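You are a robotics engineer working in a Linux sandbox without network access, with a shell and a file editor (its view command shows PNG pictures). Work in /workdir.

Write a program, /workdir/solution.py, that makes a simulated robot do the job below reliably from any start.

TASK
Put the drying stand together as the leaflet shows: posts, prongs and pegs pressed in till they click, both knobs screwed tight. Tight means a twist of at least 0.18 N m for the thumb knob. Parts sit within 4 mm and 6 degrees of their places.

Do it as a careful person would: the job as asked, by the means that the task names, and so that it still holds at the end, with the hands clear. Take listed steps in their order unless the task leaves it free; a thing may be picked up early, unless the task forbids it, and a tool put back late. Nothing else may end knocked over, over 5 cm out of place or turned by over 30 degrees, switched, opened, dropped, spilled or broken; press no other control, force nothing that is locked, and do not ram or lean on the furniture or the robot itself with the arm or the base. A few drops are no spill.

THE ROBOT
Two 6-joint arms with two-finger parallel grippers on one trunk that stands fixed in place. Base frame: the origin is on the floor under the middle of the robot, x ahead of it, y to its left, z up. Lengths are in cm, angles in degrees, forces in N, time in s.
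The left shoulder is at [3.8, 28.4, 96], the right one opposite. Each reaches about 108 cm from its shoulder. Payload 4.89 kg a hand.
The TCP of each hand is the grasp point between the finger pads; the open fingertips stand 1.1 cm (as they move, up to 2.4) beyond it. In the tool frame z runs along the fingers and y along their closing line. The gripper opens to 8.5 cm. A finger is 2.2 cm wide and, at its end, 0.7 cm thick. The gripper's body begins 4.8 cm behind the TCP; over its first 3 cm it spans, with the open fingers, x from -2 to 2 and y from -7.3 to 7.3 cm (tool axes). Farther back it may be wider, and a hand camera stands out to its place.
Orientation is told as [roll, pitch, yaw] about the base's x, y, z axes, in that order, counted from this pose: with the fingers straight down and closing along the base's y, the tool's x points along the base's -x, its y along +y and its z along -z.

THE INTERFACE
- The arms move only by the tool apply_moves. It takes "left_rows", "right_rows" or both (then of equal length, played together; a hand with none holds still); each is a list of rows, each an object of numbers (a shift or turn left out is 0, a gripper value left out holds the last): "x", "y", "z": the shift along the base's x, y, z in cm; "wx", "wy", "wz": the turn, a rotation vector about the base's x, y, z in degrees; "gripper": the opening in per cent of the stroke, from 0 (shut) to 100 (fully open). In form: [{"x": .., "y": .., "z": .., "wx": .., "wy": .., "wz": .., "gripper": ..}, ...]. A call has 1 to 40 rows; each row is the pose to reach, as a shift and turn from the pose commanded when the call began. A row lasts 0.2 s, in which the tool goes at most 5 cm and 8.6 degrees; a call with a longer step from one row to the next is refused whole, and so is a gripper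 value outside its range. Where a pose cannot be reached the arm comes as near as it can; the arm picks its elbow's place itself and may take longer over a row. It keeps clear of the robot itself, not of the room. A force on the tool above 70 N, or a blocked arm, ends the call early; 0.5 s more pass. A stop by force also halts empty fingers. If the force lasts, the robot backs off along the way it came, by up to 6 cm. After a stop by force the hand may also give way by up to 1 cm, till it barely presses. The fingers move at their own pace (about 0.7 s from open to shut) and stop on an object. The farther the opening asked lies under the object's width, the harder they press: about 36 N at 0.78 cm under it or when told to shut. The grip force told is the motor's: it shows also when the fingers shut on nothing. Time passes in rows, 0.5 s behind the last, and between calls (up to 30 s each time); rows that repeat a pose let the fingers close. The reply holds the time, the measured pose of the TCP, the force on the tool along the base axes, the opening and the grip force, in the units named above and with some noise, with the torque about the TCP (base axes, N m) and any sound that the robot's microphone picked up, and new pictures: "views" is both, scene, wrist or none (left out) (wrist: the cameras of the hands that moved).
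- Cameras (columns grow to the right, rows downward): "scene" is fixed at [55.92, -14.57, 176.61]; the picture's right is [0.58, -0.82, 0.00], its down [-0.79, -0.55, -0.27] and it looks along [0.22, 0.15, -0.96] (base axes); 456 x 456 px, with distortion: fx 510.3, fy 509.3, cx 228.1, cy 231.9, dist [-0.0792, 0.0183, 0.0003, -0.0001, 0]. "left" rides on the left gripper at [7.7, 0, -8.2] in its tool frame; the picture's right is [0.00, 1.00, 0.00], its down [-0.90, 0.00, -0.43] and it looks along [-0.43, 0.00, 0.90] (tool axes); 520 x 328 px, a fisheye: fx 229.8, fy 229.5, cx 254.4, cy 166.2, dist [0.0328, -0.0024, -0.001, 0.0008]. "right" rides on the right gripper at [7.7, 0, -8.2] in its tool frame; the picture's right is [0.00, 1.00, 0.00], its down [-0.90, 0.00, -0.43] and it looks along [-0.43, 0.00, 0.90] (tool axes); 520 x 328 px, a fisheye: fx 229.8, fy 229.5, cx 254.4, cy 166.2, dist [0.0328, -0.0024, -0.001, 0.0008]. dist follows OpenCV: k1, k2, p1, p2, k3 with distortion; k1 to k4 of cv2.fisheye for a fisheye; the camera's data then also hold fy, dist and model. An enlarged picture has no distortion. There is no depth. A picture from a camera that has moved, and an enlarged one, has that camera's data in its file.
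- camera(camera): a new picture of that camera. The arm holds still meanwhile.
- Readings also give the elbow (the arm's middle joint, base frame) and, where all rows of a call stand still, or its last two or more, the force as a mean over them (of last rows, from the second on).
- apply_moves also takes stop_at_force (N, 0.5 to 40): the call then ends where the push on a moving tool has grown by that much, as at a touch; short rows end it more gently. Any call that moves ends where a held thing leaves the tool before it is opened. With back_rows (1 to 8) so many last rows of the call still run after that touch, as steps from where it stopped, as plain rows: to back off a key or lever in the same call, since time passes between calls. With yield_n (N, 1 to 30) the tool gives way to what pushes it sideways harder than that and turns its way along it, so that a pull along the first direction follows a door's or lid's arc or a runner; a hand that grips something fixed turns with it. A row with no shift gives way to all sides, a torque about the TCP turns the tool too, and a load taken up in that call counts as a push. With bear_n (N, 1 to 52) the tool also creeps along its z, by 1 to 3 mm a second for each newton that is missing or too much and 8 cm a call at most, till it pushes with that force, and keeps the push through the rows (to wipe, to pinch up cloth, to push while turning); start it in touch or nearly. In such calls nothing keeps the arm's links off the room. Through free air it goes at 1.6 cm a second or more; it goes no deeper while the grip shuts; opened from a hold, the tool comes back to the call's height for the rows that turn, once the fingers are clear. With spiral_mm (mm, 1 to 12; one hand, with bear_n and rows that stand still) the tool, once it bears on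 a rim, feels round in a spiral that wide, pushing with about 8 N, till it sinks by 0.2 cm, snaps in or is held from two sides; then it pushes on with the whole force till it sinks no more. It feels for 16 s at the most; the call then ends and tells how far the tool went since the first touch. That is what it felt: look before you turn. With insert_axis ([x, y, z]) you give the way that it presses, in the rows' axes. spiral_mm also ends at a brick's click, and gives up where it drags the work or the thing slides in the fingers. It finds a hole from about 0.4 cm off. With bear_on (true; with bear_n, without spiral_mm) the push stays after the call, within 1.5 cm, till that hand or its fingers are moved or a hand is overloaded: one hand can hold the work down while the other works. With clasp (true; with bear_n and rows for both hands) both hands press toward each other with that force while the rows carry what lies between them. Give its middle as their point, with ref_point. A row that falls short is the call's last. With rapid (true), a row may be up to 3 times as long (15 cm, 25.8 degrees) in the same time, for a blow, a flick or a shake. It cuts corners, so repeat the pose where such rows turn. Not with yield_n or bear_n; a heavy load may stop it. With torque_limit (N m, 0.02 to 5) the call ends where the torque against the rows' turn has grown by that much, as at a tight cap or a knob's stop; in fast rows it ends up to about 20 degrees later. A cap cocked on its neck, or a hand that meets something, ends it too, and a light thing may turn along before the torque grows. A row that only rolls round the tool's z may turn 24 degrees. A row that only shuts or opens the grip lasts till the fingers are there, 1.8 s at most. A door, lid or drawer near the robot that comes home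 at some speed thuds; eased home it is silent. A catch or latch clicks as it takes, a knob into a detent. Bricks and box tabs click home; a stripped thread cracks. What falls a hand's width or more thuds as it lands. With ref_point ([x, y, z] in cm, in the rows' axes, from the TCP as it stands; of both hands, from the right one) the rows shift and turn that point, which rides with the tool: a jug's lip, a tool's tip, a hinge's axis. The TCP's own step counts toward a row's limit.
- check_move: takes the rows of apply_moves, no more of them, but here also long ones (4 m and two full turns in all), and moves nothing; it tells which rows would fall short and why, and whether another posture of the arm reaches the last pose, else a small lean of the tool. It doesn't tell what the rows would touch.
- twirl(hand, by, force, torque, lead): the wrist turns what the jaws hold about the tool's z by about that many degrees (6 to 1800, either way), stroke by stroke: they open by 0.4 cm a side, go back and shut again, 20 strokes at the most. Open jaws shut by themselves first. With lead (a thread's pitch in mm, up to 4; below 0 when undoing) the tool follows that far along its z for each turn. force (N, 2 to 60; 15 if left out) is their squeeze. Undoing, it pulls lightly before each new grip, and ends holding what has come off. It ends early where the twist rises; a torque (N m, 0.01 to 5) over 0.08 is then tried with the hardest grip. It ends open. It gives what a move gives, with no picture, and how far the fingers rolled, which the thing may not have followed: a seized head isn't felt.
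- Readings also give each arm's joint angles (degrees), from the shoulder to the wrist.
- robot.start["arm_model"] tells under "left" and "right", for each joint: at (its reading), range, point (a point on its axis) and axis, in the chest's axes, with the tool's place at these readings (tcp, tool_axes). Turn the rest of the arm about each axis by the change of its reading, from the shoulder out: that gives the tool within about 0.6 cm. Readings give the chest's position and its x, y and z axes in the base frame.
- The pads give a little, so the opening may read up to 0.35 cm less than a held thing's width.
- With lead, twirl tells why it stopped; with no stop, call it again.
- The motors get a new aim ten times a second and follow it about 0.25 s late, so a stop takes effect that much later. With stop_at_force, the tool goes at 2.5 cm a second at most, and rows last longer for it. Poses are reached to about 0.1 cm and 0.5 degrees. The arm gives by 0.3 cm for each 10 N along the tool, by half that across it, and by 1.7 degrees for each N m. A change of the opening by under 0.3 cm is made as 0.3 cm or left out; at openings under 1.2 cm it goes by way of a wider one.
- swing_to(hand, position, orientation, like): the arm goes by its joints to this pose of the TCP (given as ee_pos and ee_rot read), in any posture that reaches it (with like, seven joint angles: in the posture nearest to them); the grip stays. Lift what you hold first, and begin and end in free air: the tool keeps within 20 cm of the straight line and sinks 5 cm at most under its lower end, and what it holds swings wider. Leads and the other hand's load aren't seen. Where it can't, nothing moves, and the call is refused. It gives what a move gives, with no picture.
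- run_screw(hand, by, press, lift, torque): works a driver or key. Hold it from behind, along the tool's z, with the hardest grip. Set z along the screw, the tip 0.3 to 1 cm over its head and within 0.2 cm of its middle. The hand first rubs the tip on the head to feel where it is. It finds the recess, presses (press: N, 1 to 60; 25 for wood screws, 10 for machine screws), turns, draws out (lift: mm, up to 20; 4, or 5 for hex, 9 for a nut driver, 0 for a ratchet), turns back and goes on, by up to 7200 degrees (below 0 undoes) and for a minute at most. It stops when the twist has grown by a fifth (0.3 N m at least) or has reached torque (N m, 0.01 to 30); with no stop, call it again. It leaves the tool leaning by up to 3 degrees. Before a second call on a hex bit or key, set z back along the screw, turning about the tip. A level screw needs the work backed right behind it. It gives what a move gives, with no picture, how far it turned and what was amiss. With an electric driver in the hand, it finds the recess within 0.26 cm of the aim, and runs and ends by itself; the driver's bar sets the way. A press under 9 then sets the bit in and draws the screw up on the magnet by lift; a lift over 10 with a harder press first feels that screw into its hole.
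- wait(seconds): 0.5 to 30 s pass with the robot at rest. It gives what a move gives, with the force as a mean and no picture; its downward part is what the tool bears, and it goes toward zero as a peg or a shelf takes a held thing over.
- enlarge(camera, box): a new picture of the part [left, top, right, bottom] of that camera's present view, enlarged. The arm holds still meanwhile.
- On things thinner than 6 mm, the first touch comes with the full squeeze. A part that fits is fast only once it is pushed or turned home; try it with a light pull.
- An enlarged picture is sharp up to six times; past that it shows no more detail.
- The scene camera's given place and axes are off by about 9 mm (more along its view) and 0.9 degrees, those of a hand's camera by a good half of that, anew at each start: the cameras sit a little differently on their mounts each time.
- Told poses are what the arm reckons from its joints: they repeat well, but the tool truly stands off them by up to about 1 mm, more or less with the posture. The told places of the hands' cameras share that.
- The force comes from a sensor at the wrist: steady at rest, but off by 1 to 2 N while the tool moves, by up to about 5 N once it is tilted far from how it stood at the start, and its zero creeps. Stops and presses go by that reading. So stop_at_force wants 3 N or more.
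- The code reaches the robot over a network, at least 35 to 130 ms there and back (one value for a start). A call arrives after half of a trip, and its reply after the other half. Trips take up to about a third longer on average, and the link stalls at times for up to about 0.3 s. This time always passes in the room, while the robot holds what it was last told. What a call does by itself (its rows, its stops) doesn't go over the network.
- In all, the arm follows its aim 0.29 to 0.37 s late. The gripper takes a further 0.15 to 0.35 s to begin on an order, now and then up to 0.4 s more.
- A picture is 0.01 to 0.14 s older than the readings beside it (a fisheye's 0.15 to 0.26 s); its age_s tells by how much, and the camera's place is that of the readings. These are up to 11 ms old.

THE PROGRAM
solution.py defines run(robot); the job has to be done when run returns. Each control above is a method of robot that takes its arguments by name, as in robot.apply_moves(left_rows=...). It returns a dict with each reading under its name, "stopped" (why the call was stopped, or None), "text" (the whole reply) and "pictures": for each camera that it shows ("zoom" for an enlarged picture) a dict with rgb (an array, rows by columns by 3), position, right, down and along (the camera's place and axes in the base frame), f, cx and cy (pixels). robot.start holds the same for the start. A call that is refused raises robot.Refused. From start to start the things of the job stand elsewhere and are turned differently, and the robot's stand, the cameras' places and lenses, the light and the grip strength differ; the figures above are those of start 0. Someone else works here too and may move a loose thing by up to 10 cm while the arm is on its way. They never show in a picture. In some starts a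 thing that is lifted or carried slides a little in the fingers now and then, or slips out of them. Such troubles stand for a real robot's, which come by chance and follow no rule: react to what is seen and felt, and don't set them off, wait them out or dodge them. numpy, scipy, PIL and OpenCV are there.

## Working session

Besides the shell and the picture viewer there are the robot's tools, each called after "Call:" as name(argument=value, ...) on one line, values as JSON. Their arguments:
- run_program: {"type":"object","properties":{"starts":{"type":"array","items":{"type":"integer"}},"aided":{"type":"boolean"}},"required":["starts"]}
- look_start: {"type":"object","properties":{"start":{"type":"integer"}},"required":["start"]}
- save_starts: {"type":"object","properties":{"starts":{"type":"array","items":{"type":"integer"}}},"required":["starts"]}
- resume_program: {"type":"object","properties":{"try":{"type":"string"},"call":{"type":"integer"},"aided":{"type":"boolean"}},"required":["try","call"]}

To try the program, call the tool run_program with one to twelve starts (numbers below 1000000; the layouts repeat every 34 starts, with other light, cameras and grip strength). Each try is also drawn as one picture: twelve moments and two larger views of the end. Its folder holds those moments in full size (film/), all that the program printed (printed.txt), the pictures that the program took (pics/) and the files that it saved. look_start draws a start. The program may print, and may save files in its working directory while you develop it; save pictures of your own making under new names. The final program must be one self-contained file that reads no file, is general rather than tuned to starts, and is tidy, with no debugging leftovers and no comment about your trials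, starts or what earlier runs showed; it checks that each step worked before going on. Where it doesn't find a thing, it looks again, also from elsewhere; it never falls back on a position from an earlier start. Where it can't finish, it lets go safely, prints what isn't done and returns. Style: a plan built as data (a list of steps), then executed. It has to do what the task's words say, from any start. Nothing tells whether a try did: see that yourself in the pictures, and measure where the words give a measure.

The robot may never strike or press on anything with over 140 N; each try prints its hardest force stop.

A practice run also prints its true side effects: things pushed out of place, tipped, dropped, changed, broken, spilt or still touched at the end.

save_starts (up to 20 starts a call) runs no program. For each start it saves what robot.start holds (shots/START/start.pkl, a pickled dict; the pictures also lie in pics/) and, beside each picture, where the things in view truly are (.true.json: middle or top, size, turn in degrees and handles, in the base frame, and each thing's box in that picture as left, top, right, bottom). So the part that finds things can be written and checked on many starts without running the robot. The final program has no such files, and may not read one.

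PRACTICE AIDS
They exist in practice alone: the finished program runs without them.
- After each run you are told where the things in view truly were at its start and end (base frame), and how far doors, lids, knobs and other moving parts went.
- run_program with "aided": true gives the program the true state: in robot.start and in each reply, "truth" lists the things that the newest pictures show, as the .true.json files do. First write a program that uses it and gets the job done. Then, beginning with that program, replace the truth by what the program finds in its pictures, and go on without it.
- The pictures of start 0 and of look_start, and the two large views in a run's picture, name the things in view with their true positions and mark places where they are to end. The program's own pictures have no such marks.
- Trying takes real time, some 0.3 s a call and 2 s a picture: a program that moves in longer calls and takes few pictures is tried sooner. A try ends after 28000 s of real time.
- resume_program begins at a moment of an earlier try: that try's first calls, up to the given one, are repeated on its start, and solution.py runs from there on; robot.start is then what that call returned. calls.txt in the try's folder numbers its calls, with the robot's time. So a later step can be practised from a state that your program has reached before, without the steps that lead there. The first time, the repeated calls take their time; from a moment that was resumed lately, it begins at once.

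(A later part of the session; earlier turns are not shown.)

```bash
cd /workdir; ls; ls src tools; wc -l src/*; cat src/10_geometry.py src/20_things.py src/30_arm.py
```

```text
log008.pkl
pics
runs
shots
solution.py
src
start0
tools
src:
10_geometry.py
20_things.py
30_arm.py
40_planning.py
50_vision.py
60_body.py
70_cell.py
75_finding.py
80_handling.py
85_fitting.py
90_plan.py
dev_rec.py
exp_core.py

tools:
ba_base.py
build.sh
calls.py
colstat.py
conv.py
ed.py
fake.py
layouts.py
lg.sh
lib.py
pr.sh
reach.py
rec.py
sheet.py
st.py
t1.py
t10.py
t11.py
t12.py
t2.py
t3.py
t4.py
t5.py
t6.py
t7.py
t8.py
t9.py
vis0.py
  164 src/10_geometry.py
  123 src/20_things.py
  141 src/30_arm.py
  292 src/40_planning.py
  324 src/50_vision.py
  160 src/60_body.py
   92 src/70_cell.py
  172 src/75_finding.py
  176 src/80_handling.py
  161 src/85_fitting.py
  103 src/90_plan.py
   86 src/dev_rec.py
   55 src/exp_core.py
 2049 total
"""Assemble the drying stand in the order of its leaflet.

Every thing is a small solid model.  The models are found in the pictures by colour and fitted
to their edges; they also serve as the obstacles for planning grips and paths.  Lengths are in
cm, angles in degrees, forces in N, and poses are 4 x 4 matrices in the robot's base frame.
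"""
import itertools
from dataclasses import dataclass, field
from functools import cached_property

import cv2
import numpy as np
from scipy import ndimage
from scipy.optimize import least_squares
from scipy.spatial.transform import Rotation

# ---------------------------------------------------------------------------- geometry

UP = np.array([0.0, 0.0, 1.0])
TOOL_DOWN = np.diag([-1.0, 1.0, -1.0, 1.0])


def pose(shift=(0, 0, 0), turn=(0, 0, 0)):
    """The pose with this shift and this rotation vector."""
    result = np.eye(4)
    result[:3, :3] = cv2.Rodrigues(np.radians(np.asarray(turn, float)))[0]
    result[:3, 3] = shift
    return result


def yawed(angle):
    return pose(turn=(0, 0, angle))


def inverse(frame):
    return np.linalg.inv(frame)


def place(frame, points):
    """Points given in a frame (or in each of many frames), told in the base frame."""
    points = np.asarray(points, float)
    if frame.ndim == 2:
        return points @ frame[:3, :3].T + frame[:3, 3]
    return points @ frame[:, :3, :3].transpose(0, 2, 1) + frame[:, None, :3, 3]


def shifted(frame, shift):
    result = np.array(frame)
    result[..., :3, 3] += shift
    return result


def turned(frame, turn, about):
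    """A frame after a turn about a point."""
    return pose(about, turn) @ pose(-np.asarray(about)) @ frame


def turn_between(start, end):
    """The rotation vector that takes one frame's axes to another's."""
    change = end[..., :3, :3] @ np.swapaxes(start[..., :3, :3], -1, -2)
    return Rotation.from_matrix(change).as_rotvec(degrees=True)


def length(vector):
    return np.linalg.norm(vector, axis=-1)


def unit(vector):
    return vector / np.maximum(length(vector), 1e-9)[..., None]


def lean(frame):
    """The angle of a frame's z axis from the vertical."""
    return np.degrees(np.arccos(np.clip(frame[2, 2], -1, 1)))


def heading(frame):
    return np.degrees(np.arctan2(frame[1, 0], frame[0, 0]))


def circle(x, y, z, radius, count=32):
    angle = np.arange(count) * 2 * np.pi / count
    return np.c_[x + radius * np.cos(angle), y + radius * np.sin(angle), np.full(count, z)]


def rectangle(x, y, z, half_x, half_y):
    return np.array([(x + a * half_x, y + b * half_y, z)
                     for a, b in ((1, 1), (-1, 1), (-1, -1), (1, -1))])


def grid(x_range, y_range, step):
    """Level shifts that fill two ranges."""
    x, y = np.meshgrid(np.arange(x_range[0], x_range[1] + 1e-6, step),
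                       np.arange(y_range[0], y_range[1] + 1e-6, step))
    return np.c_[x.ravel(), y.ravel(), np.zeros(x.size)]


@dataclass
class Solid:
    """A convex piece: its corners for the cameras, and a box or cylinder for collisions."""
    corners: np.ndarray
    frame: np.ndarray
    half: np.ndarray
    is_round: bool
    colour: str = None

    def at(self, frame):
        return Solid(place(frame, self.corners), frame @ self.frame, self.half, self.is_round,
                     self.colour)

    def distance(self, points):
        beyond = np.abs((points - self.frame[:3, 3]) @ self.frame[:3, :3])
        if self.is_round:
            beyond = np.c_[np.hypot(beyond[:, 0], beyond[:, 1]), beyond[:, 2]] - self.half[1:]
        else:
            beyond -= self.half
        return length(np.maximum(beyond, 0)) + np.minimum(beyond.max(axis=1), 0)

    def entry(self, eye, rays):
        """How far each ray from the eye runs before it meets this solid; infinite if it misses."""
        eye, rays = (eye - self.frame[:3, 3]) @ self.frame[:3, :3], rays @ self.frame[:3, :3] + 1e-9
        ends = np.sort([(-self.half - eye) / rays, (self.half - eye) / rays], axis=0)
        enter, leave = ends[0].max(axis=1), ends[1].min(axis=1)
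        if self.is_round:
            square = (rays[:, :2] ** 2).sum(axis=1)
            closest = -(rays[:, :2] @ eye[:2]) / square
            chord = closest ** 2 - (eye[:2] @ eye[:2] - self.half[0] ** 2) / square
            chord = np.sign(chord) * np.sqrt(np.abs(chord))
            enter, leave = np.maximum(enter, closest - chord), np.minimum(leave, closest + chord)
        return np.where((enter < leave) & (leave > 0), enter, np.inf)


def box(x, y, z, colour=None):
    """The box that spans these three ranges."""
    spans = np.array([x, y, z], float)
    return Solid(np.array(list(itertools.product(*spans))), pose(spans.mean(axis=1)),
                 np.abs(spans[:, 1] - spans[:, 0]) / 2, False, colour)


def lathe(profile, colour=None, x=0.0, y=0.0):
    """The round solid with this convex profile of (height, radius) pairs."""
    heights, radii = np.array(profile, float).T
    corners = np.vstack([circle(x, y, z, radius) for z, radius in profile])
    half = np.array([radii.max(), radii.max(), np.ptp(heights) / 2])
    return Solid(corners, pose((x, y, heights.min() + half[2])), half, True, colour)


def clearance(points, radii, solids, enough=3.0):
    """For each row of spheres, its least distance to the solids, up to what is enough."""
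    flat = points.reshape(-1, 3)
    radii = np.broadcast_to(radii, points.shape[:-1]).ravel()
    least = np.full(len(flat), enough)
    reach = radii + enough
    x, y, z = flat.T.copy()
    for solid in solids:
        middle = solid.frame[:3, 3]
        extent = np.abs(solid.frame[:3, :3]) @ solid.half
        near = np.flatnonzero(z - reach < middle[2] + extent[2])
        near = near[np.abs(x[near] - middle[0]) - reach[near] < extent[0]]
        near = near[np.abs(y[near] - middle[1]) - reach[near] < extent[1]]
        if len(near):
            least[near] = np.minimum(least[near], solid.distance(flat[near]) - radii[near])
    return least.reshape(points.shape[:-1]).min(axis=-1)


# ---------------------------------------------------------------------------- the things

TABLE = 74.0
BASE_TOP, SOCKET_DEPTH, PIN_LENGTH, POST_HEIGHT, RAIL_HEIGHT = 3.5, 2.7, 1.5, 17.0, 1.2
BOARD_TOP, RIDGE_TOP, BLOCK_TOP = 0.8, 1.8, 2.6
SOCKETS = [(12.0, 4.6), (-12.0, 4.6)]
PRONG_HOLES = [(-13.8, -3.0), (-7.0, -3.0)]
PEG_HOLES = [(-0.2, -3.0), (6.6, -3.0)]
RING, RING_HEIGHT = (13.4, -3.0), 0.8


@dataclass(eq=False)
class Shape:
    """A kind of thing.  Its frame has the origin at the middle of its foot and z up."""
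    name: str
    solids: list
    width: float = 0.0
    symmetry: int = 1
    holes: list = field(default_factory=list)
    rims: list = field(default_factory=list)
    spheres: np.ndarray = None

    @cached_property
    def height(self):
        return max(solid.corners[:, 2].max() for solid in self.solids)

    @cached_property
    def girth(self):
        """About how long the thing's outline is."""
        return 2 * np.ptp(np.vstack([solid.corners for solid in self.solids]), axis=0).sum()


def column(low, high, radius):
    """Spheres that cover an upright rod."""
    heights = np.linspace(low + 0.6 * radius, high - 0.6 * radius,
                          int((high - low) / radius / 1.2) + 1)
    return np.array([(0, 0, z, 1.1 * radius) for z in heights])


def slab(half_x, half_y, height, colour):
    """A box that is recognised by its top face."""
    return [box((-half_x, half_x), (-half_y, half_y), (0, height - 0.02)),
            box((-half_x, half_x), (-half_y, half_y), (height - 0.02, height), colour)]


def rod(name, height, pin, colour):
    solids = [lathe([(2.0, 0.65), (height - 0.3, 0.65), (height, 0.48)], colour),
              lathe([(PIN_LENGTH, 0.9), (1.56, 0.95), (1.9, 0.95), (2.0, 0.85)], colour),
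              lathe([(0, 0.53 * pin), (0.45, pin), (PIN_LENGTH, pin)], colour)]
    spheres = np.vstack([column(0, PIN_LENGTH, pin), [(0, 0, 1.7, 1.0)], column(2, height, 0.65)])
    return Shape(name, solids, width=1.3, symmetry=0, spheres=spheres)


POST = Shape("post", [box((-0.9, 0.9), (-0.9, 0.9), (0, POST_HEIGHT), "wood"),
                      lathe([(POST_HEIGHT, 0.4), (19, 0.4)])],
             width=1.8, symmetry=4,
             spheres=np.vstack([column(0.3, POST_HEIGHT, 1.1), column(POST_HEIGHT, 19, 0.45)]))
PRONG = rod("prong", 15.0, 0.48, "cream")
PEG = rod("peg", 9.5, 0.39, "green")
RAIL = Shape("rail", slab(14, 1.1, RAIL_HEIGHT, "wood"),
             width=2.2, symmetry=2, holes=[circle(x, 0, RAIL_HEIGHT, 0.56) for x in (-12, 12)],
             spheres=np.array([(x, y, 0.6, 0.8) for x in np.linspace(-13.4, 13.4, 25)
                               for y in (-0.5, 0.5)]))
RAIL_ON_EDGE = Shape("rail", slab(14, 0.6, 2.2, "wood"), width=1.2, symmetry=2,
                     spheres=np.array([(x, 0, z, 0.8) for x in np.linspace(-13.4, 13.4, 25)
                                       for z in (0.6, 1.6)]))
KNOB = Shape("knob", [lathe([(0, 1.41), (1.6, 1.46), (2.0, 1.26)], "cream")], width=3.0, symmetry=0,
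             spheres=np.c_[circle(0, 0, 1.0, 0.55, 6), np.full(6, 1.15)])
HOLDER = Shape("holder", [lathe([(0, 2.7), (8.8, 2.7)], "steel")], width=5.4, symmetry=0,
               rims=[circle(0, 0, 8.8, 2.58)],
               spheres=np.vstack([np.c_[circle(0, 0, z, 1.7, 10), np.full(10, 1.15)]
                                  for z in np.linspace(0.9, 7.9, 6)]))
BASE = Shape("base", slab(17, 7, BASE_TOP, "white")
             + [lathe([(BASE_TOP, 3.4), (BASE_TOP + RING_HEIGHT, 3.4)], None, *RING)],
             holes=[rectangle(*at, BASE_TOP, 0.94, 0.94) for at in SOCKETS]
             + [circle(*at, BASE_TOP, 0.5) for at in PRONG_HOLES]
             + [circle(*at, BASE_TOP, 0.4) for at in PEG_HOLES])
BOARD = Shape("board", [box((-15.4, 15.4), (-8.5, 8.25), (0, BOARD_TOP), "board"),
                        box((-15.4, 15.4), (3.0, 8.25), (BOARD_TOP, BLOCK_TOP), "board")]
              + [box((x - 0.5, x + 0.5), (-8.0, -4.6), (BOARD_TOP, RIDGE_TOP)) for x in (-8, 8)])
BOARD_SLOTS = [(shape, pose((x, 5.2, z))) for shape, x, z in (
    (POST, -12.5, 0.8), (POST, -7.5, 0.8), (PRONG, -2.5, 1.1), (PRONG, 2.5, 1.1),
    (PEG, 7.5, 1.1), (PEG, 12.5, 1.1))]
STOCKED_BOARD = Shape("board", BOARD.solids + [solid.at(slot) for shape, slot in BOARD_SLOTS
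                                              for solid in shape.solids])
LEAFLET = Shape("leaflet", [box((-21, 21), (0, 0.1), (0, 29.7), "white").at(
    pose((0, 0, 0.6), (-30, 0, 0))), box((-21, 21), (15, 22), (0, 26))])
ROOM = [box((61, 140), (-110, 110), (0, TABLE)), box((122, 140), (-110, 110), (0, 200)),
        box((20, 140), (82, 110), (0, 200)), box((20, 140), (-110, -82), (0, 200)),
        box((-25, 22), (-50, 50), (0, 90))]


@dataclass(eq=False)
class Thing:
    """A thing on the table; while it is held it has a grip, once it is fitted a seat on the base."""
    shape: Shape
    pose: np.ndarray
    grip: np.ndarray = None
    seat: np.ndarray = None

    @property
    def solids(self):
        return [solid.at(self.pose) for solid in self.shape.solids]

    @property
    def middle(self):
        return place(self.pose, (0, 0, self.shape.height / 2))


    @property
    def hinge(self):
        """The point, in its own frame, that the thing would turn about."""
        if self.grip is None:
            return self.shape.height / 2 * UP
        return place(self.grip, (0, 0, 0.5))


def resting(shape, level, yaw, roll=0):
    """The pose in which a thing, rolled about its x axis, lies on a level, its middle over the origin."""
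    frame = yawed(yaw) @ pose(turn=(roll, 0, 0)) @ pose(-shape.height / 2 * UP)
    lowest = min(place(frame, solid.corners)[:, 2].min() for solid in shape.solids)
    return shifted(frame, (level - lowest) * UP)

# ---------------------------------------------------------------------------- the robot's shape

HANDS = ("left", "right")
SHOULDER = np.array([6.0, 42.0, 96.0])
UPPER_ARM, FOREARM, WRIST_OFFSET, WRIST_LINK, TOOL_LENGTH = 42.5, 39.2, 13.4, 10.0, 24.21
JOINT_LOW = np.array([-60.0, -45.0, 13.0, -30.0, 25.0, -171.0])
JOINT_HIGH = np.array([80.0, 100.0, 150.0, 230.0, 155.0, 171.0])
STROKE = 8.5
PAD_LENGTH, PAD_HALF_WIDTH = 3.75, 1.1
CAMERA = np.array([7.7, 0.0, -8.2])
MIRROR = np.diag([1.0, -1.0, 1.0, 1.0])


def outward_to(hand, point):
    """The level direction from a hand's shoulder to a point."""
    return unit((point - SHOULDER * (1, 1 if hand == "left" else -1, 1)) * (1, 1, 0))


def arm_plane(swing):
    """The outward and the sideways direction of the left arm's plane."""
    cos, sin, zero = np.cos(swing), np.sin(swing), np.zeros_like(swing)
    return np.stack([cos, -sin, zero], -1), np.stack([sin, cos, zero], -1)


def in_plane(angle, outward):
    return np.sin(angle)[:, None] * outward + np.cos(angle)[:, None] * UP


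def forward(hand, joints):
    """The tool poses of these joint angles, and the centres of the arm's collision spheres."""
    q = np.radians(np.atleast_2d(joints)).T
    outward, side = arm_plane(q[0])
    elbow = SHOULDER + UPPER_ARM * in_plane(q[1], outward)
    wrist = elbow + FOREARM * in_plane(q[1] + q[2], outward)
    pitch = q[1] + q[2] - q[3] + np.pi / 2
    link = in_plane(pitch, outward)
    knee = wrist - WRIST_OFFSET * side
    hub = knee + WRIST_LINK * link
    z = np.sin(q[4])[:, None] * in_plane(pitch + np.pi / 2, outward) - np.cos(q[4])[:, None] * side
    x = -np.cos(q[5])[:, None] * link + np.sin(q[5])[:, None] * np.cross(z, link)
    tools = np.tile(np.eye(4), (len(x), 1, 1))
    tools[:, :3] = np.stack([x, np.cross(z, x), z, hub + TOOL_LENGTH * z], -1)
    centres = np.stack([elbow + share * (wrist - elbow) for share in np.linspace(0, 1, 7)]
                       + [elbow - 7 * side, elbow - 15 * side, wrist + 3 * side, wrist - 7 * side,
                          knee, knee - 3 * link, knee + 5 * link, hub, hub - 3 * z, hub + 4 * z], 1)
    if hand == "right":
        return MIRROR @ tools @ MIRROR, centres * (1, -1, 1)
    return tools, centres


ARM_RADII = np.array([7.5, 6, 6, 6, 6, 6, 6, 7.5, 7.5, 6, 6, 6, 6, 6, 5.5, 5.5, 5.2])


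def solve(hand, tools):
    """The elbow-up joint angles for these tool poses; NaN where a pose is out of reach."""
    tools = np.asarray(tools).reshape(-1, 4, 4)
    if hand == "right":
        tools = MIRROR @ tools @ MIRROR
    x, z = tools[:, :3, 0], tools[:, :3, 2]
    hub = tools[:, :3, 3] - TOOL_LENGTH * z - SHOULDER
    with np.errstate(invalid="ignore"):
        swing = -np.arctan2(hub[:, 1], hub[:, 0]) - np.arcsin(WRIST_OFFSET / length(hub[:, :2]))
        outward, side = arm_plane(swing)
        pitch = np.arctan2(-z[:, 2], (z * outward).sum(1))
        link = in_plane(pitch, outward)
        wrist = hub - WRIST_LINK * link
        out, high = (wrist * outward).sum(1), wrist[:, 2]
        bend = np.arccos((out ** 2 + high ** 2 - UPPER_ARM ** 2 - FOREARM ** 2)
                         / (2 * UPPER_ARM * FOREARM))
        lift = np.arctan2(out, high) - np.arctan2(FOREARM * np.sin(bend),
                                                  UPPER_ARM + FOREARM * np.cos(bend))
        roll = np.arctan2((x * np.cross(z, link)).sum(1), -(x * link).sum(1))
        return np.degrees(np.stack([swing, lift, bend, lift + bend + np.pi / 2 - pitch,
                                    np.arccos(-(z * side).sum(1)), roll], 1))


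def in_range(joints):
    pitch = joints[..., 1] + joints[..., 2] - joints[..., 3] + 90
    return (((joints >= JOINT_LOW) & (joints <= JOINT_HIGH)).all(axis=-1)
            & (pitch > 10) & (pitch < 145))


def knuckle(gap):
    """Where a finger's linkage ends, as (y, z) in the tool frame."""
    y = 0.77 + gap / 2
    return y, np.sqrt(5.75 ** 2 - (y - 1.32) ** 2) - 7.75


def fingertip(gap):
    return knuckle(gap)[1] + 4.45


def hand_spheres(gap):
    """Rows of (x, y, z, radius) that cover the hand at this opening."""
    y, z = knuckle(gap)
    tip = fingertip(gap)
    finger = [(x, gap / 2 + 0.35, tip - back, 0.45)
              for x in (-0.75, 0, 0.75) for back in (0.35, 1.1, 1.9, 2.7, 3.4)]
    finger += [(x, y + out, z + ahead, 0.95) for x in (-0.7, 0.7)
               for out, ahead in ((0.2, 0), (0.9, -0.3), (1.8, -0.65))]
    finger += [(x, y + 0.2, z + 1.0, 0.7) for x in (-0.6, 0.6)]
    finger += [(x, y + share * (1.32 - y) + 0.2, z + share * (-7.75 - z), 0.9)
               for x in (-1.3, 1.3) for share in (0.05, 0.3, 0.55)]
    outer = np.array([5.6 + 0.13 * gap, -7.0 - 0.2 * (gap - 3)])
    finger += [(x, *(outer + share * (np.array([y + 1.8, z - 0.65]) - outer)), 1.1)
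               for x in (-0.5, 0.5) for share in (0, 0.25, 0.5, 0.75)]
    finger += [(x, across, -6.2, 1.5) for x in (-0.9, 0.9) for across in (0.8, 2.4)]
    finger += [(0, 4.0, -8.2, 2.0), (0, 1.8, -8.3, 3.0)]
    finger = np.array(finger)
    body = [(0, 0, -11, 4.4), (0, 0, -14, 4.6), (0, 0, -17, 4.8), (5.5, 0, -11.5, 2.2),
            (8.4, 0, -9.7, 2.9)]
    return np.vstack([finger, finger * (1, -1, 1, 1), body])


def hand_clearance(tools, spheres, solids):
    return clearance(place(tools, spheres[:, :3]), spheres[:, 3], solids)


def arm_clearance(hand, joints, spheres, solids):
    """The clearance of the arm and of the spheres that ride on its tool; -9 if out of range."""
    result = np.full(len(joints), -9.0)
    good = in_range(joints)
    if good.any():
        tools, centres = forward(hand, joints[good])
        result[good] = np.minimum(hand_clearance(tools, spheres, solids),
                                  clearance(centres, ARM_RADII, solids))
    return result


def arm_solids(hand, tool):
    """An arm that stands still, as an obstacle for the other one."""
    centres = np.vstack([forward(hand, solve(hand, tool))[1][0],
                         place(tool, [(0, 0, -12), (0, 0, -4), CAMERA])])
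    return [box(*np.c_[centre - 7.5, centre + 7.5]) for centre in centres]


def tool_pose(position, azimuth, tilt):
    """The tool leaning by tilt, its fingers pointing down and toward azimuth."""
    return pose(position, (0, 0, azimuth)) @ pose(turn=(0, -tilt, 0)) @ TOOL_DOWN
```

```bash
cd /workdir; cat src/40_planning.py src/50_vision.py
```

```text
# ---------------------------------------------------------------------------- planning

TILTS = {0: 0.5, 12: 0.1, 22: 0.0, 31: 0.1, 39: 0.4, 46: 0.8, 53: 1.5, 60: 2.5,
         -12: 0.9, -24: 1.5, -36: 2.5}
PAD_HEIGHTS = {"post": (15.2, 16.4), "prong": (13.0, 13.9), "peg": (7.5, 8.4), "holder": (7.4, 8.2)}
APPROACH, LIFT = 6.0, 2.8
SAFE = 2.0


def grips(shape):
    """Ways to hold a part, each a tool pose in the part's frame with a cost."""
    tip = fingertip(shape.width)
    for tilt, cost in TILTS.items():
        sin, cos = np.sin(np.radians(tilt)), np.cos(np.radians(tilt))
        if shape.name in PAD_HEIGHTS:
            for rank, height in enumerate(PAD_HEIGHTS[shape.name]):
                grip = tool_pose((0, 0, height), 0, tilt) @ pose((0, 0, PAD_LENGTH / 2 - tip))
                yield grip, cost + 0.5 * rank
        elif shape is KNOB and abs(tilt) < 50:
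            across = 0.4 * sin
            back = (0.85 - (PAD_HALF_WIDTH - abs(across)) * abs(sin)) / cos
            yield tool_pose((0, 0, 1.2), 0, tilt) @ pose((-across, 0, back - tip)), abs(tilt) / 25
        elif shape.name == "rail" and abs(tilt) < 40:
            for along, (depth, depth_cost) in itertools.product((5, 4, 6.5, 2.5, 0),
                                                                ((1.5, 0), (0.9, 0.4))):
                edge = (-along, 0, shape.height - depth + PAD_HALF_WIDTH * abs(sin))
                unseen = max(0, 4.5 + min(tilt, 0) / 6 - along)
                yield (tool_pose(edge, 0, tilt) @ pose((0, 0, -tip)),
                       abs(tilt) / 25 + depth_cost + 0.5 * unseen + 0.05 * along)


def shallow_grips(shape):
    """Ways to take a part that lies on its side, so that it can then be stood up."""
    depth, tip = min(shape.width / 2 - 0.24, 1.4), fingertip(shape.width)
    heights = [0.8 * shape.height, 0.62 * shape.height]
    for height, tilt in itertools.product(heights, (46, 55, 64, 72, -46, -55, -64, -72)):
        across = np.sign(tilt) * (depth - PAD_HALF_WIDTH * np.cos(np.radians(tilt)))
        yield tool_pose((across, 0, height), 0, tilt) @ pose((0, 0, -tip)), abs(abs(tilt) - 60) / 15 + (tilt < 0)


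def equivalents(shape, frame, step=10):
    """All poses in which a part looks the same as in this one."""
    count = shape.symmetry or 360 // step
    return np.array([frame @ yawed(360 * i / count) for i in range(count)])


def opening(shape):
    """How far the fingers open to take a part or to leave it."""
    return shape.width + 1.3


def load_spheres(shape, grip):
    """The spheres of a part that is held with this grip, in the tool frame."""
    return np.c_[place(inverse(grip), shape.spheres[:, :3]), shape.spheres[:, 3]]


def strain(joints):
    """A cost for postures near the arm's limits."""
    return (np.maximum(0, 32 - joints[..., 2]) / 10 + np.maximum(0, np.abs(joints[..., 5]) - 120) / 60
            + np.abs(joints[..., 4] - 90) / 60 + np.abs(joints[..., 5]) / 500)


def crowding(room):
    """A cost for a small clearance; infinite for none."""
    return np.where(room > 0.08, 3 * np.maximum(0, 1 - room / 1.2) ** 2, np.inf)


@dataclass
class Visit:
    """The tool's pose where it takes or leaves a part, and the shift that frees the open hand.

    For a knob, sweep is how far the hand can turn it from there in one stroke.
    """
    tool: np.ndarray
    away: np.ndarray
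    cost: float
    sweep: float = 0.0


def room_to_work(hand, shape, joints, solids):
    """The arm's clearance with the fingers on a part, and with them opened from it."""
    spheres = np.vstack([hand_spheres(shape.width), hand_spheres(opening(shape))])
    return arm_clearance(hand, joints, spheres, solids)


def best_visit(hand, shape, grip, frames, rise, solids):
    """The best of these poses of a part for a grip; the part has to go up and down by rise."""
    tools = frames @ grip
    low, high = solve(hand, tools), solve(hand, shifted(tools, rise * UP))
    keep = in_range(low) & in_range(high) & (np.abs(low - high).max(axis=1) < 60)
    if not keep.any():
        return None
    frames, tools, low, high = frames[keep], tools[keep], low[keep], high[keep]
    spread = hand_spheres(opening(shape))
    loaded = np.vstack([hand_spheres(shape.width), load_spheres(shape, grip)])
    room = np.minimum(room_to_work(hand, shape, low + (high - low) / rise, solids),
                      arm_clearance(hand, high, loaded, solids))
    cost = (crowding(room) + crowding(room_to_work(hand, shape, low, solids)) / 4
            + np.maximum(strain(low), strain(high)))
    best = None
    for i in np.argsort(cost)[:4]:
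        if np.isinf(cost[i]) or (best and best.cost <= cost[i]):
            break
        own = [solid.at(frames[i]) for solid in shape.solids]
        for rank, way in enumerate((-tools[i, :3, 2], frames[i, :3, 2], UP)):
            line = np.array([shifted(tools[i], way * far) for far in np.linspace(0.9, APPROACH, 8)])
            joints = solve(hand, line)
            others = arm_clearance(hand, joints, spread, solids)
            if np.abs(joints - low[i]).max() < 60 and hand_clearance(line, spread, own).min() > 0:
                total = (cost[i] - crowding(room[i]) + crowding(min(room[i], others.min()))
                         + crowding(others[-1] - 0.3) / 2 + 0.2 * rank)
                if total < (best.cost if best else np.inf):
                    best = Visit(tools[i], way * APPROACH, float(total))
    return best


def best_sweep(hand, grip, frame, rise, solids):
    """The visit from which a hand can turn a knob in this pose farthest clockwise."""
    frames = equivalents(KNOB, frame)[::-1]
    joints, landing = solve(hand, frames @ grip), solve(hand, shifted(frames @ grip, UP))
    free = in_range(landing) & (np.maximum(strain(joints), strain(landing)) < 2.2)
    free &= np.minimum(room_to_work(hand, KNOB, joints, solids) + 0.6,
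                       room_to_work(hand, KNOB, landing, solids)) > 0.7
    onward = free & np.roll(free, -1) & (np.abs(joints - np.roll(joints, -1, axis=0)).max(axis=1) < 22)
    sweeps = np.array([10 * np.cumprod(np.roll(onward, -i)[:27]).sum() for i in range(len(frames))])
    for i in np.argsort(-sweeps, kind="stable")[:8]:
        visit = sweeps[i] >= 60 and best_visit(hand, KNOB, grip, frames[i][None], rise, solids)
        if visit:
            return Visit(visit.tool, visit.away, visit.cost / 2 + 300 / sweeps[i], sweeps[i])
    return None


@dataclass
class Goal:
    """A pose for a part, to which it comes straight down by rise."""
    frame: np.ndarray
    rise: float
    is_screwed: bool = False

    def visit(self, hand, shape, grip, solids):
        if self.is_screwed:
            return best_sweep(hand, grip, self.frame, self.rise, solids)
        return best_visit(hand, shape, grip, equivalents(shape, self.frame), self.rise, solids)


@dataclass
class Transfer:
    """A way to take a part to a goal."""
    part: Thing
    goal: Goal
    hand: str
    grip: np.ndarray
    pick: Visit
    cost: float


def plan_transfer(part, goal, solids):
    """The easiest way for either hand to take a part to a goal, or None."""
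    shape, best = part.shape, None
    choices = shallow_grips(shape) if lean(part.pose) > 55 else grips(shape)
    for (grip, cost), hand in itertools.product(sorted(choices, key=lambda choice: choice[1]), HANDS):
        if best and best.cost <= cost + 0.5:
            break
        pick = Goal(part.pose, LIFT).visit(hand, shape, grip, solids)
        if not pick or (best and best.cost <= cost + pick.cost):
            continue
        leave = goal.visit(hand, shape, grip, solids)
        if leave and not (best and best.cost <= cost + pick.cost + leave.cost):
            best = Transfer(part, goal, hand, grip, pick, cost + pick.cost + leave.cost)
    return best


def free_spots(shape, yaw, solids):
    """Poses on the table with room all round in which a part may stand for a while, the nearest first."""
    spots = sorted(grid((69, 84), (-27, 33), 3), key=lambda spot: np.hypot(2 * (spot[0] - 72), spot[1]))
    for spot in spots:
        frame = pose(spot + TABLE * UP, (0, 0, yaw))
        points = place(frame, shape.spheres[:, :3])
        if points[:, 0].min() > 66 and clearance(points, shape.spheres[:, 3], solids, 4.0) > 3.5:
            yield frame


def plan_relay(part, goal, solids):
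    """A way to lay a part flat on the table where it can be taken to its goal from, or None."""
    shape = RAIL if part.shape is RAIL_ON_EDGE else part.shape
    others = [solid for solid in solids if not any(solid is fixed for fixed in ROOM)]
    for spot in itertools.islice(free_spots(shape, 90, others), 12):
        frames = [spot]
        if part.shape is RAIL_ON_EDGE:
            frames = [shifted(resting(part.shape, TABLE, 90, roll), spot[:3, 3] * (1, 1, 0))
                      for roll in (42, -42)]
        for frame in frames:
            transfer = plan_transfer(part, Goal(frame, LIFT), solids)
            if transfer and plan_transfer(Thing(shape, spot), goal, solids):
                return transfer
    return None


class Router:
    """Finds a path in joint space on which the arm, the hand and its load keep clear."""

    SPREAD = np.array([9.0, 12.0, 18.0, 20.0, 18.0, 35.0])
    WEIGHT = np.array([1.5, 1.5, 1.0, 0.6, 0.6, 0.45])

    def __init__(self, hand, spheres, solids, start, goal):
        self.hand, self.spheres, self.solids = hand, spheres, solids
        self.ends = solve(hand, np.array([start, goal]))
        self.end_points = np.array([start[:3, 3], goal[:3, 3]])
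        self.end_room = self.room(self.ends)[0]
        self.random = np.random.default_rng(0)

    def room(self, joints):
        tools, centres = forward(self.hand, joints)
        return np.minimum(hand_clearance(tools, self.spheres, self.solids),
                          clearance(centres, ARM_RADII, self.solids)), tools[:, :3, 3]

    def is_free(self, first, second):
        """Whether a straight piece keeps SAFE, or near the ends nearly the room found there."""
        count = int(self.distance(first, second) / 0.8) + 2
        joints = np.linspace(first, second, count)
        for part in (joints[::5], joints):
            room, points = self.room(part)
            far = length(points[:, None] - self.end_points)
            wanted = np.minimum(SAFE, (self.end_room - 0.25 * np.abs(self.end_room) - 0.02
                                       + 0.1 * far).min(axis=1))
            if (room < wanted).any():
                return False
        return True

    def distance(self, first, second):
        return length((first - second) * self.WEIGHT)

    def sample(self):
        while True:
            share = self.random.choice([0, 1, self.random.random()])
            joints = self.ends[0] + share * (self.ends[1] - self.ends[0])
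            joints = joints + self.SPREAD * self.random.normal(size=6) * self.random.uniform(0.1, 1.2)
            joints[1] -= self.random.uniform(0, 10)
            if in_range(joints):
                return joints

    def escapes(self):
        """Postures straight above and behind either end, the nearest first."""
        for far, tool in itertools.product((4, 8, 13, 20, 28), forward(self.hand, self.ends)[0]):
            home = -outward_to(self.hand, tool[:3, 3])
            for way in (UP, -tool[:3, 2], UP + 0.5 * home, 0.4 * UP + home):
                joints = solve(self.hand, shifted(tool, far * unit(way)))[0]
                if in_range(joints):
                    yield joints

    def connect(self, tries=1200):
        """Grow a tree from either end until the two can be joined."""
        trees = [[[self.ends[0]]], [[self.ends[1]]]]
        for joints in itertools.chain(self.escapes(), (self.sample() for _ in range(tries))):
            if self.room(joints[None])[0][0] < min(self.end_room.min(), SAFE) - 0.1:
                continue
            branches = []
            for tree in trees:
                nearest = sorted(tree, key=lambda branch: self.distance(branch[-1], joints))[:2]
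                branch = next((b for b in nearest if self.is_free(b[-1], joints)), None)
                if branch:
                    tree.append(branch + [joints])
                    branches.append(branch)
            if len(branches) == 2:
                return branches[0] + [joints] + branches[1][::-1]
        return None

    def shorten(self, path):
        for _ in range(25):
            i = self.random.integers(1, len(path) - 1)
            before, after = path[i - 1], path[i + 1]
            if self.is_free(before, after):
                del path[i]
                if len(path) == 2:
                    break
                continue
            toward = before + self.random.random() * (after - before)
            nearer = path[i] + self.random.uniform(0.15, 0.5) * (toward - path[i])
            if self.is_free(before, nearer) and self.is_free(nearer, after):
                path[i] = nearer
        return path

    def path(self):
        """The corners of a free path from the start to the goal, or None."""
        if np.isnan(self.ends).any():
            return None
        if self.is_free(*self.ends):
            return list(self.ends)
        path = self.connect()
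        return path and self.shorten(path)


# ---------------------------------------------------------------------------- seeing

# A colour is a stretch in the plane (log R/G, log G/B), counted from the grey of the mat.
COLOURS = {"white": ((-0.06, -0.02), (0.015, 0.015), 0.028),
           "rim": ((-0.05, -0.05), (0.03, 0.03), 0.045),
           "steel": ((-0.04, -0.04), (0.27, 0.33), 0.07),
           "cream": ((0.0, 0.17), (0.09, 0.35), 0.04),
           "wood": ((0.15, 0.23), (0.29, 0.44), 0.035),
           "board": ((0.2, 0.14), (0.3, 0.26), 0.028),
           "green": ((-0.18, 0.25), (-0.29, 0.41), 0.055)}
TONES = np.array([[0.3, 2, 0], [0.5, -2, 2], [0.2, 0, -2]], np.float32)
PIXEL_OFFSET = 0.25
WHITE_LEVEL = 264


@dataclass
class Camera:
    """What has been learnt about a camera: the error of its mount, and its colour cast."""
    mount: np.ndarray = field(default_factory=lambda: np.zeros(6))
    grey: np.ndarray = None


class View:
    """One picture with its lens, and the spheres of the robot that hide part of it."""

    def __init__(self, picture, camera, screens):
        self.camera, self.screens, self.marks = camera, screens, []
        left, _, right = np.linalg.svd(np.c_[picture["right"], picture["down"], picture["along"]])
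        self.told = pose(picture["position"])
        self.told[:3, :3] = left @ right
        self.model, self.distortion = picture.get("model"), picture.get("dist")
        self.focal = np.array([picture["f"], picture.get("fy", picture["f"])])
        self.centre = np.array([picture["cx"], picture["cy"]]) - PIXEL_OFFSET * bool(self.model)
        self.blur = 1.0 if self.model else 1.6
        rgb = picture["rgb"].astype(np.float32)
        self.size = np.array(rgb.shape[1::-1])
        self.tones = rgb @ TONES
        light = -np.log(1 - cv2.GaussianBlur(rgb, (0, 0), 0.6 * self.blur) / WHITE_LEVEL)
        red, green, blue = cv2.split(np.log(light + 0.015))
        self.hues = cv2.merge([red - green, green - blue, green])
        if camera.grey is None:
            camera.grey = self.commonest_hue()
        self.hues[..., :2] -= camera.grey

    @property
    def frame(self):
        return self.told @ pose(self.camera.mount[:3], self.camera.mount[3:])

    @property
    def eye(self):
        return self.frame[:3, 3]

    def scale(self, points):
        """How many pixels a centimetre takes at these points."""
        return self.focal[0] / length(points - self.eye)

    def pixels(self, points):
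        frame = self.frame
        local = (points - frame[:3, 3]) @ frame[:3, :3]
        flat, depth, k = local[..., :2], local[..., 2:], self.distortion
        if self.model == "fisheye":
            radius = length(flat)[..., None] + 1e-9
            angle = np.minimum(np.arctan2(radius, depth), 1.5)
            flat = flat / radius * angle * np.polyval([*k[::-1], 1], angle ** 2)
        else:
            flat = flat / np.maximum(depth, 0.01)
            if self.model:
                square = np.minimum((flat ** 2).sum(axis=-1, keepdims=True), 1)
                tangent = np.array([k[3], k[2]])
                flat = (flat * (np.polyval([k[4], k[1], k[0], 1], square) + 2 * (flat @ tangent)[..., None])
                        + square * tangent)
        return flat * self.focal + self.centre

    def within(self, pixels, margin=2.0):
        margin = np.asarray(margin)[..., None]
        inside = ((pixels > margin) & (pixels < self.size - 1 - margin)).all(axis=-1)
        if self.model == "fisheye":
            inside &= length(pixels - self.centre) < 0.47 * self.size[0] - margin[..., 0]
        return inside

    @staticmethod
    def sample(layers, pixels):
        flat = pixels.reshape(-1, 2).astype(np.float32)
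        padded = np.resize(flat, (len(flat) // 1000 + 1, 1000, 2))
        values = cv2.remap(layers, padded, None, cv2.INTER_LINEAR, borderMode=cv2.BORDER_REPLICATE)
        return values.reshape(-1, 3)[:len(flat)].reshape(*pixels.shape[:-1], 3)

    def commonest_hue(self):
        """The colour that most of the table's working area shows, which is the grey mat's."""
        pixels = self.pixels(grid((66, 96), (-25, 45), 1.0) + TABLE * UP)
        hues = self.sample(self.hues, pixels[self.within(pixels)])
        hues = hues[hues[:, 2] > -1.4, :2]
        alike = length(hues[::5, None] - hues) < 0.03
        return hues[alike[alike.sum(axis=1).argmax()]].mean(axis=0)

    def shows(self, points, solids):
        """Which points lie in the picture with neither the robot nor a solid in front."""
        eye = self.eye
        rays, far = unit(points - eye), length(points - eye)
        free = self.within(self.pixels(points))
        centres = self.screens[:, :3] - eye
        along = rays @ centres.T
        free &= ~((along > 0) & (along - self.screens[:, 3] < far[:, None])
                  & (length(centres) ** 2 - along ** 2 < self.screens[:, 3] ** 2)).any(axis=1)
        for solid in solids:
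            free &= solid.entry(eye, rays) > far - 0.15
        return free


def likeness(hues, colour):
    """How well these hues fit a colour, from 0 to 1; the hue of a highlight is less sure."""
    start, end, spread = COLOURS[colour]
    spread = spread * (1 + 4 * np.clip(hues[..., 2] - 0.15, 0, 1.2) ** 1.5)
    run, offset = np.subtract(end, start), hues[..., :2] - start
    offset = offset - np.clip(offset @ run / (run @ run), 0, 1)[..., None] * run
    return np.exp(-0.5 * (offset ** 2).sum(axis=-1) / spread ** 2)


def border_likeness(inner, outer, colour):
    """How well pairs of hues fit the inside and the outside of an edge of a thing of this colour."""
    step = inner[..., 2] - outer[..., 2]
    if colour == "dark":
        return np.clip(-step / 0.35, 0, 1)
    if colour in ("steel", "rim"):
        return np.minimum(1, length((inner - outer) * (3, 3, 1)) / 0.25) * likeness(inner, colour)
    same_light = np.exp(-(np.maximum(step, 0) / 0.2) ** 2) if colour != "board" else 1
    return likeness(inner, colour) * (1 - likeness(outer, colour) * same_light)


@dataclass
class Edges:
    """Points on a thing's edges, in its frame, each with its tangent and the way to the outside."""
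    points: np.ndarray
    tangents: np.ndarray
    outward: np.ndarray
    colours: np.ndarray

    def __getitem__(self, chosen):
        return Edges(*(values[chosen] for values in vars(self).values()))

    def __len__(self):
        return len(self.points)


def trace(polygon, normal, spacing, fewest, colour):
    """Evenly spaced edge points round a convex polygon; normal(points) is the plane's normal there."""
    sides = np.roll(polygon, -1, axis=0) - polygon
    run = np.r_[0, np.cumsum(length(sides))]
    count = int(max(fewest, run[-1] / spacing))
    along = (np.arange(count) + 0.5) * run[-1] / count
    side = np.searchsorted(run, along) - 1
    tangents = unit(sides[side])
    points = polygon[side] + (along - run[side])[:, None] * tangents
    outward = unit(np.cross(tangents, normal(points)))
    outward *= np.sign((outward * (points - polygon.mean(axis=0))).sum(axis=1))[:, None]
    return Edges(points, tangents, outward, np.full(count, colour, "U8"))


def outline(shape, frame, eye, spacing, fewest=20):
    """The edges that a thing in this pose shows to the eye: its silhouette, holes and rims."""
    eye = place(inverse(frame), eye)
    found = []
    for solid in shape.solids:
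        if not solid.colour:
            continue
        rays = unit(solid.corners - eye)
        axis = unit(rays.mean(axis=0))
        flat = (rays / np.maximum(rays @ axis, 0.02)[:, None]) @ np.linalg.svd(axis[None])[2][1:].T
        hull = cv2.convexHull(np.float32(1000 * flat), returnPoints=False)[:, 0]
        edges = trace(solid.corners[hull], lambda points: points - eye, spacing, fewest, solid.colour)
        rays = unit(edges.points + 0.04 * edges.outward - eye)
        bare = np.ones(len(edges), bool)
        for other in shape.solids:
            if other is not solid and other.colour == solid.colour:
                bare &= np.isinf(other.entry(eye, rays))
        found.append(edges[bare])
    for polygons, colour in ((shape.holes, "dark"), (shape.rims, "rim")):
        found += [trace(polygon, lambda points: UP, spacing, fewest, colour) for polygon in polygons
                  if unit(eye - polygon[0])[2] > 0.25]
    return Edges(*map(np.concatenate, zip(*(vars(edges).values() for edges in found))))


def visible_outline(thing, view, things, spacing=None):
    spacing = spacing or max(5 * view.blur / view.scale(thing.middle), thing.shape.girth / 160)
    edges = outline(thing.shape, thing.pose, view.eye, spacing)
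    others = [solid for other in things if other is not thing for solid in other.solids]
    points = place(thing.pose, edges.points + 0.04 * edges.outward)
    return edges[view.shows(points, others + thing.solids)]


def pad_marks(tool, gap, eye):
    """The finger pads and their free edges, which show a hand's camera where it sits."""
    tip = fingertip(gap)
    pads = Shape("pads", [box((-PAD_HALF_WIDTH, PAD_HALF_WIDTH), (side, side + np.copysign(0.7, side)),
                              (tip - PAD_LENGTH, tip), "dark") for side in (gap / 2, -gap / 2)])
    edges = outline(pads, tool, eye, 0.1)
    across, behind = np.abs(edges.points[:, 1]) - gap / 2, tip - edges.points[:, 2]
    return Thing(pads, tool), edges[(behind < 0.4) | (across < 0.01) & (behind < 1.5)]


def measure_edges(view, frame, edges, reach):
    """Look across each edge point, up to reach to either side, for the edge in the picture.

    Gives the pixels found, the normals there, and how well each looks like the edge sought.
    """
    points = place(frame, edges.points)
    pixels = view.pixels(points)
    along = unit(view.pixels(points + 0.01 * edges.tangents @ frame[:3, :3].T) - pixels)
    normals = along[:, ::-1] * (1, -1)
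    out = view.pixels(points + 0.01 * edges.outward @ frame[:3, :3].T) - pixels
    normals *= np.sign((normals * out).sum(axis=1))[:, None]
    radius = np.clip(reach * view.scale(points), 1.5 * view.blur, 40)
    depth = round(3.5 * view.blur)
    count = int(2 * radius.max()) + depth + 1
    offsets = np.arange(-count, count + 1) / 2
    lines = pixels[:, None] + offsets[:, None] * normals[:, None]
    tones = sum(view.sample(view.tones, lines + side * along[:, None]) for side in (-1, 0, 1)) / 3
    slope = 2 * ndimage.gaussian_filter1d(tones, 1.3 * view.blur, axis=1, order=1)
    strength = length(slope)
    hues = view.sample(view.hues, lines)
    inner, outer = np.roll(hues, depth, axis=1), np.roll(hues, -depth, axis=1)
    fit = np.zeros(strength.shape)
    for colour in set(edges.colours):
        rows = edges.colours == colour
        fit[rows] = border_likeness(inner[rows], outer[rows], colour)
    peak = (strength >= np.roll(strength, 1, axis=1)) & (strength > np.roll(strength, -1, axis=1))
    peak &= (np.abs(offsets) <= radius[:, None]) & (strength > 2.5 / view.blur)
    merit = peak * np.sqrt(strength) * (fit + 0.1) * np.exp(-0.5 * (offsets / radius[:, None]) ** 2)
    rows, best = np.arange(len(edges)), merit[:, 1:-1].argmax(axis=1) + 1
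    before, top, after = (strength[rows, best + step] for step in (-1, 0, 1))
    offset = offsets[best] + 0.25 * (before - after) / np.minimum(before - 2 * top + after, -1e-6)
    seen = pixels + offset[:, None] * normals
    found = (merit[rows, best] > 0) & view.within(seen, 3 * view.blur)
    return np.where(found[:, None], seen, pixels), normals, found * (fit[rows, best] + 0.1) / 1.1


def refine(loose, views, things, reaches, cameras=()):
    """Fit things, and the mounts of cameras, to the edges in the views.

    loose maps each thing to how far it may well be off: three shifts and three turns, along
    its own axes and about its hinge.  Gives for each thing the share of its edges that fit, as
    a mean over their colours.
    """
    starts = {thing: thing.pose for thing in loose}
    scales = np.array([*loose.values()] + [(0.6, 0.6, 0.6, 0.6, 0.6, 0.6)] * len(cameras), float)

    def adopt(values):
        changes = values.reshape(-1, 6) * scales
        for (thing, start), change in zip(starts.items(), changes):
            thing.pose = start @ pose(thing.hinge + change[:3], change[3:]) @ pose(-thing.hinge)
        for camera, change in zip(cameras, changes[len(starts):]):
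            camera.mount = change

    def misses(thing, view, edges, seen, normals):
        return ((view.pixels(place(thing.pose, edges.points)) - seen) * normals).sum(axis=1)

    def residuals(values):
        adopt(values)
        return np.concatenate([values] + [weight * misses(*sight) for sight, weight in weighted])

    values = np.concatenate([np.zeros(6 * len(starts))] + [camera.mount / 0.6 for camera in cameras])
    for reach in reaches:
        sights = []
        for view in views:
            subjects = [(thing, visible_outline(thing, view, things)) for thing in loose]
            for thing, edges in subjects + view.marks:
                if len(edges):
                    seen, normals, fit = measure_edges(view, thing.pose, edges, reach)
                    noise = max(0.45 * view.blur, reach * view.scale(thing.middle) / 6)
                    sights.append(((thing, view, edges, seen, normals), fit, noise))
        for _ in range(3):
            weighted = [(sight, np.sqrt(fit / (noise ** 2 + misses(*sight) ** 2 / 2) / 4))
                        for sight, fit, noise in sights]
            values = least_squares(residuals, values, method="lm", max_nfev=2).x
            adopt(values)
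    tallies = {thing: {} for thing in loose}
    for sight, fit, noise in sights:
        good, colours = (fit > 0.3) * np.exp(-0.5 * (misses(*sight) / noise / 1.8) ** 2), sight[2].colours
        for colour in set(colours):
            tallies.get(sight[0], {}).setdefault(colour, []).extend(good[colours == colour])
    return {thing: np.mean([np.mean(good) for good in kinds.values() if len(good) > 8] or [0.0])
            for thing, kinds in tallies.items()}


def scores_in(view, shape, frame, shifts, things, depth, count):
    """How well the colours on either side of a thing's edges fit, from 0 to 1, for each shift.

    Edges that cannot be seen count as a poor fit.
    """
    edges = outline(shape, frame, view.eye, shape.girth / 60, 4)
    edges = edges[np.unique(np.linspace(0, len(edges) - 1, count).astype(int))]
    points = place(frame, edges.points)
    across = depth * edges.outward @ frame[:3, :3].T
    spots = points + shifts[:, None]
    inner, outer = view.pixels(spots - across), view.pixels(spots + across)
    known = view.within(outer)
    if things is not None:
        known &= view.shows(points + shifts.mean(axis=0),
                            [solid for other in things for solid in other.solids])
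    inner, outer = view.sample(view.hues, inner), view.sample(view.hues, outer)
    fit = np.zeros(known.shape)
    for colour in set(edges.colours):
        some = edges.colours == colour
        fit[:, some] = border_likeness(inner[:, some], outer[:, some], colour)
    weights = np.where(known, 1, 0.3)
    return (weights * np.where(known, fit, 0.25)).sum(axis=1) / weights.sum(axis=1)


def search(shape, frames, shifts, views, depth, things=None):
    """Try a thing in these poses, each moved by these shifts; gives (score, pose), the best first.

    If the shifts are small, things may list what can hide it.
    """
    results = []
    for frame in frames:
        alive = shifts
        for count, survivors in ((14, 150), (90, 40))[len(shifts) < 300:]:
            scores = np.mean([scores_in(view, shape, frame, alive, things, depth, count)
                              for view in views], axis=0)
            best = np.argsort(-scores)[:survivors]
            alive, scores = alive[best], scores[best]
        results += [(score, shifted(frame, shift)) for score, shift in zip(scores, alive)]
    return sorted(results, key=lambda result: -result[0])
```

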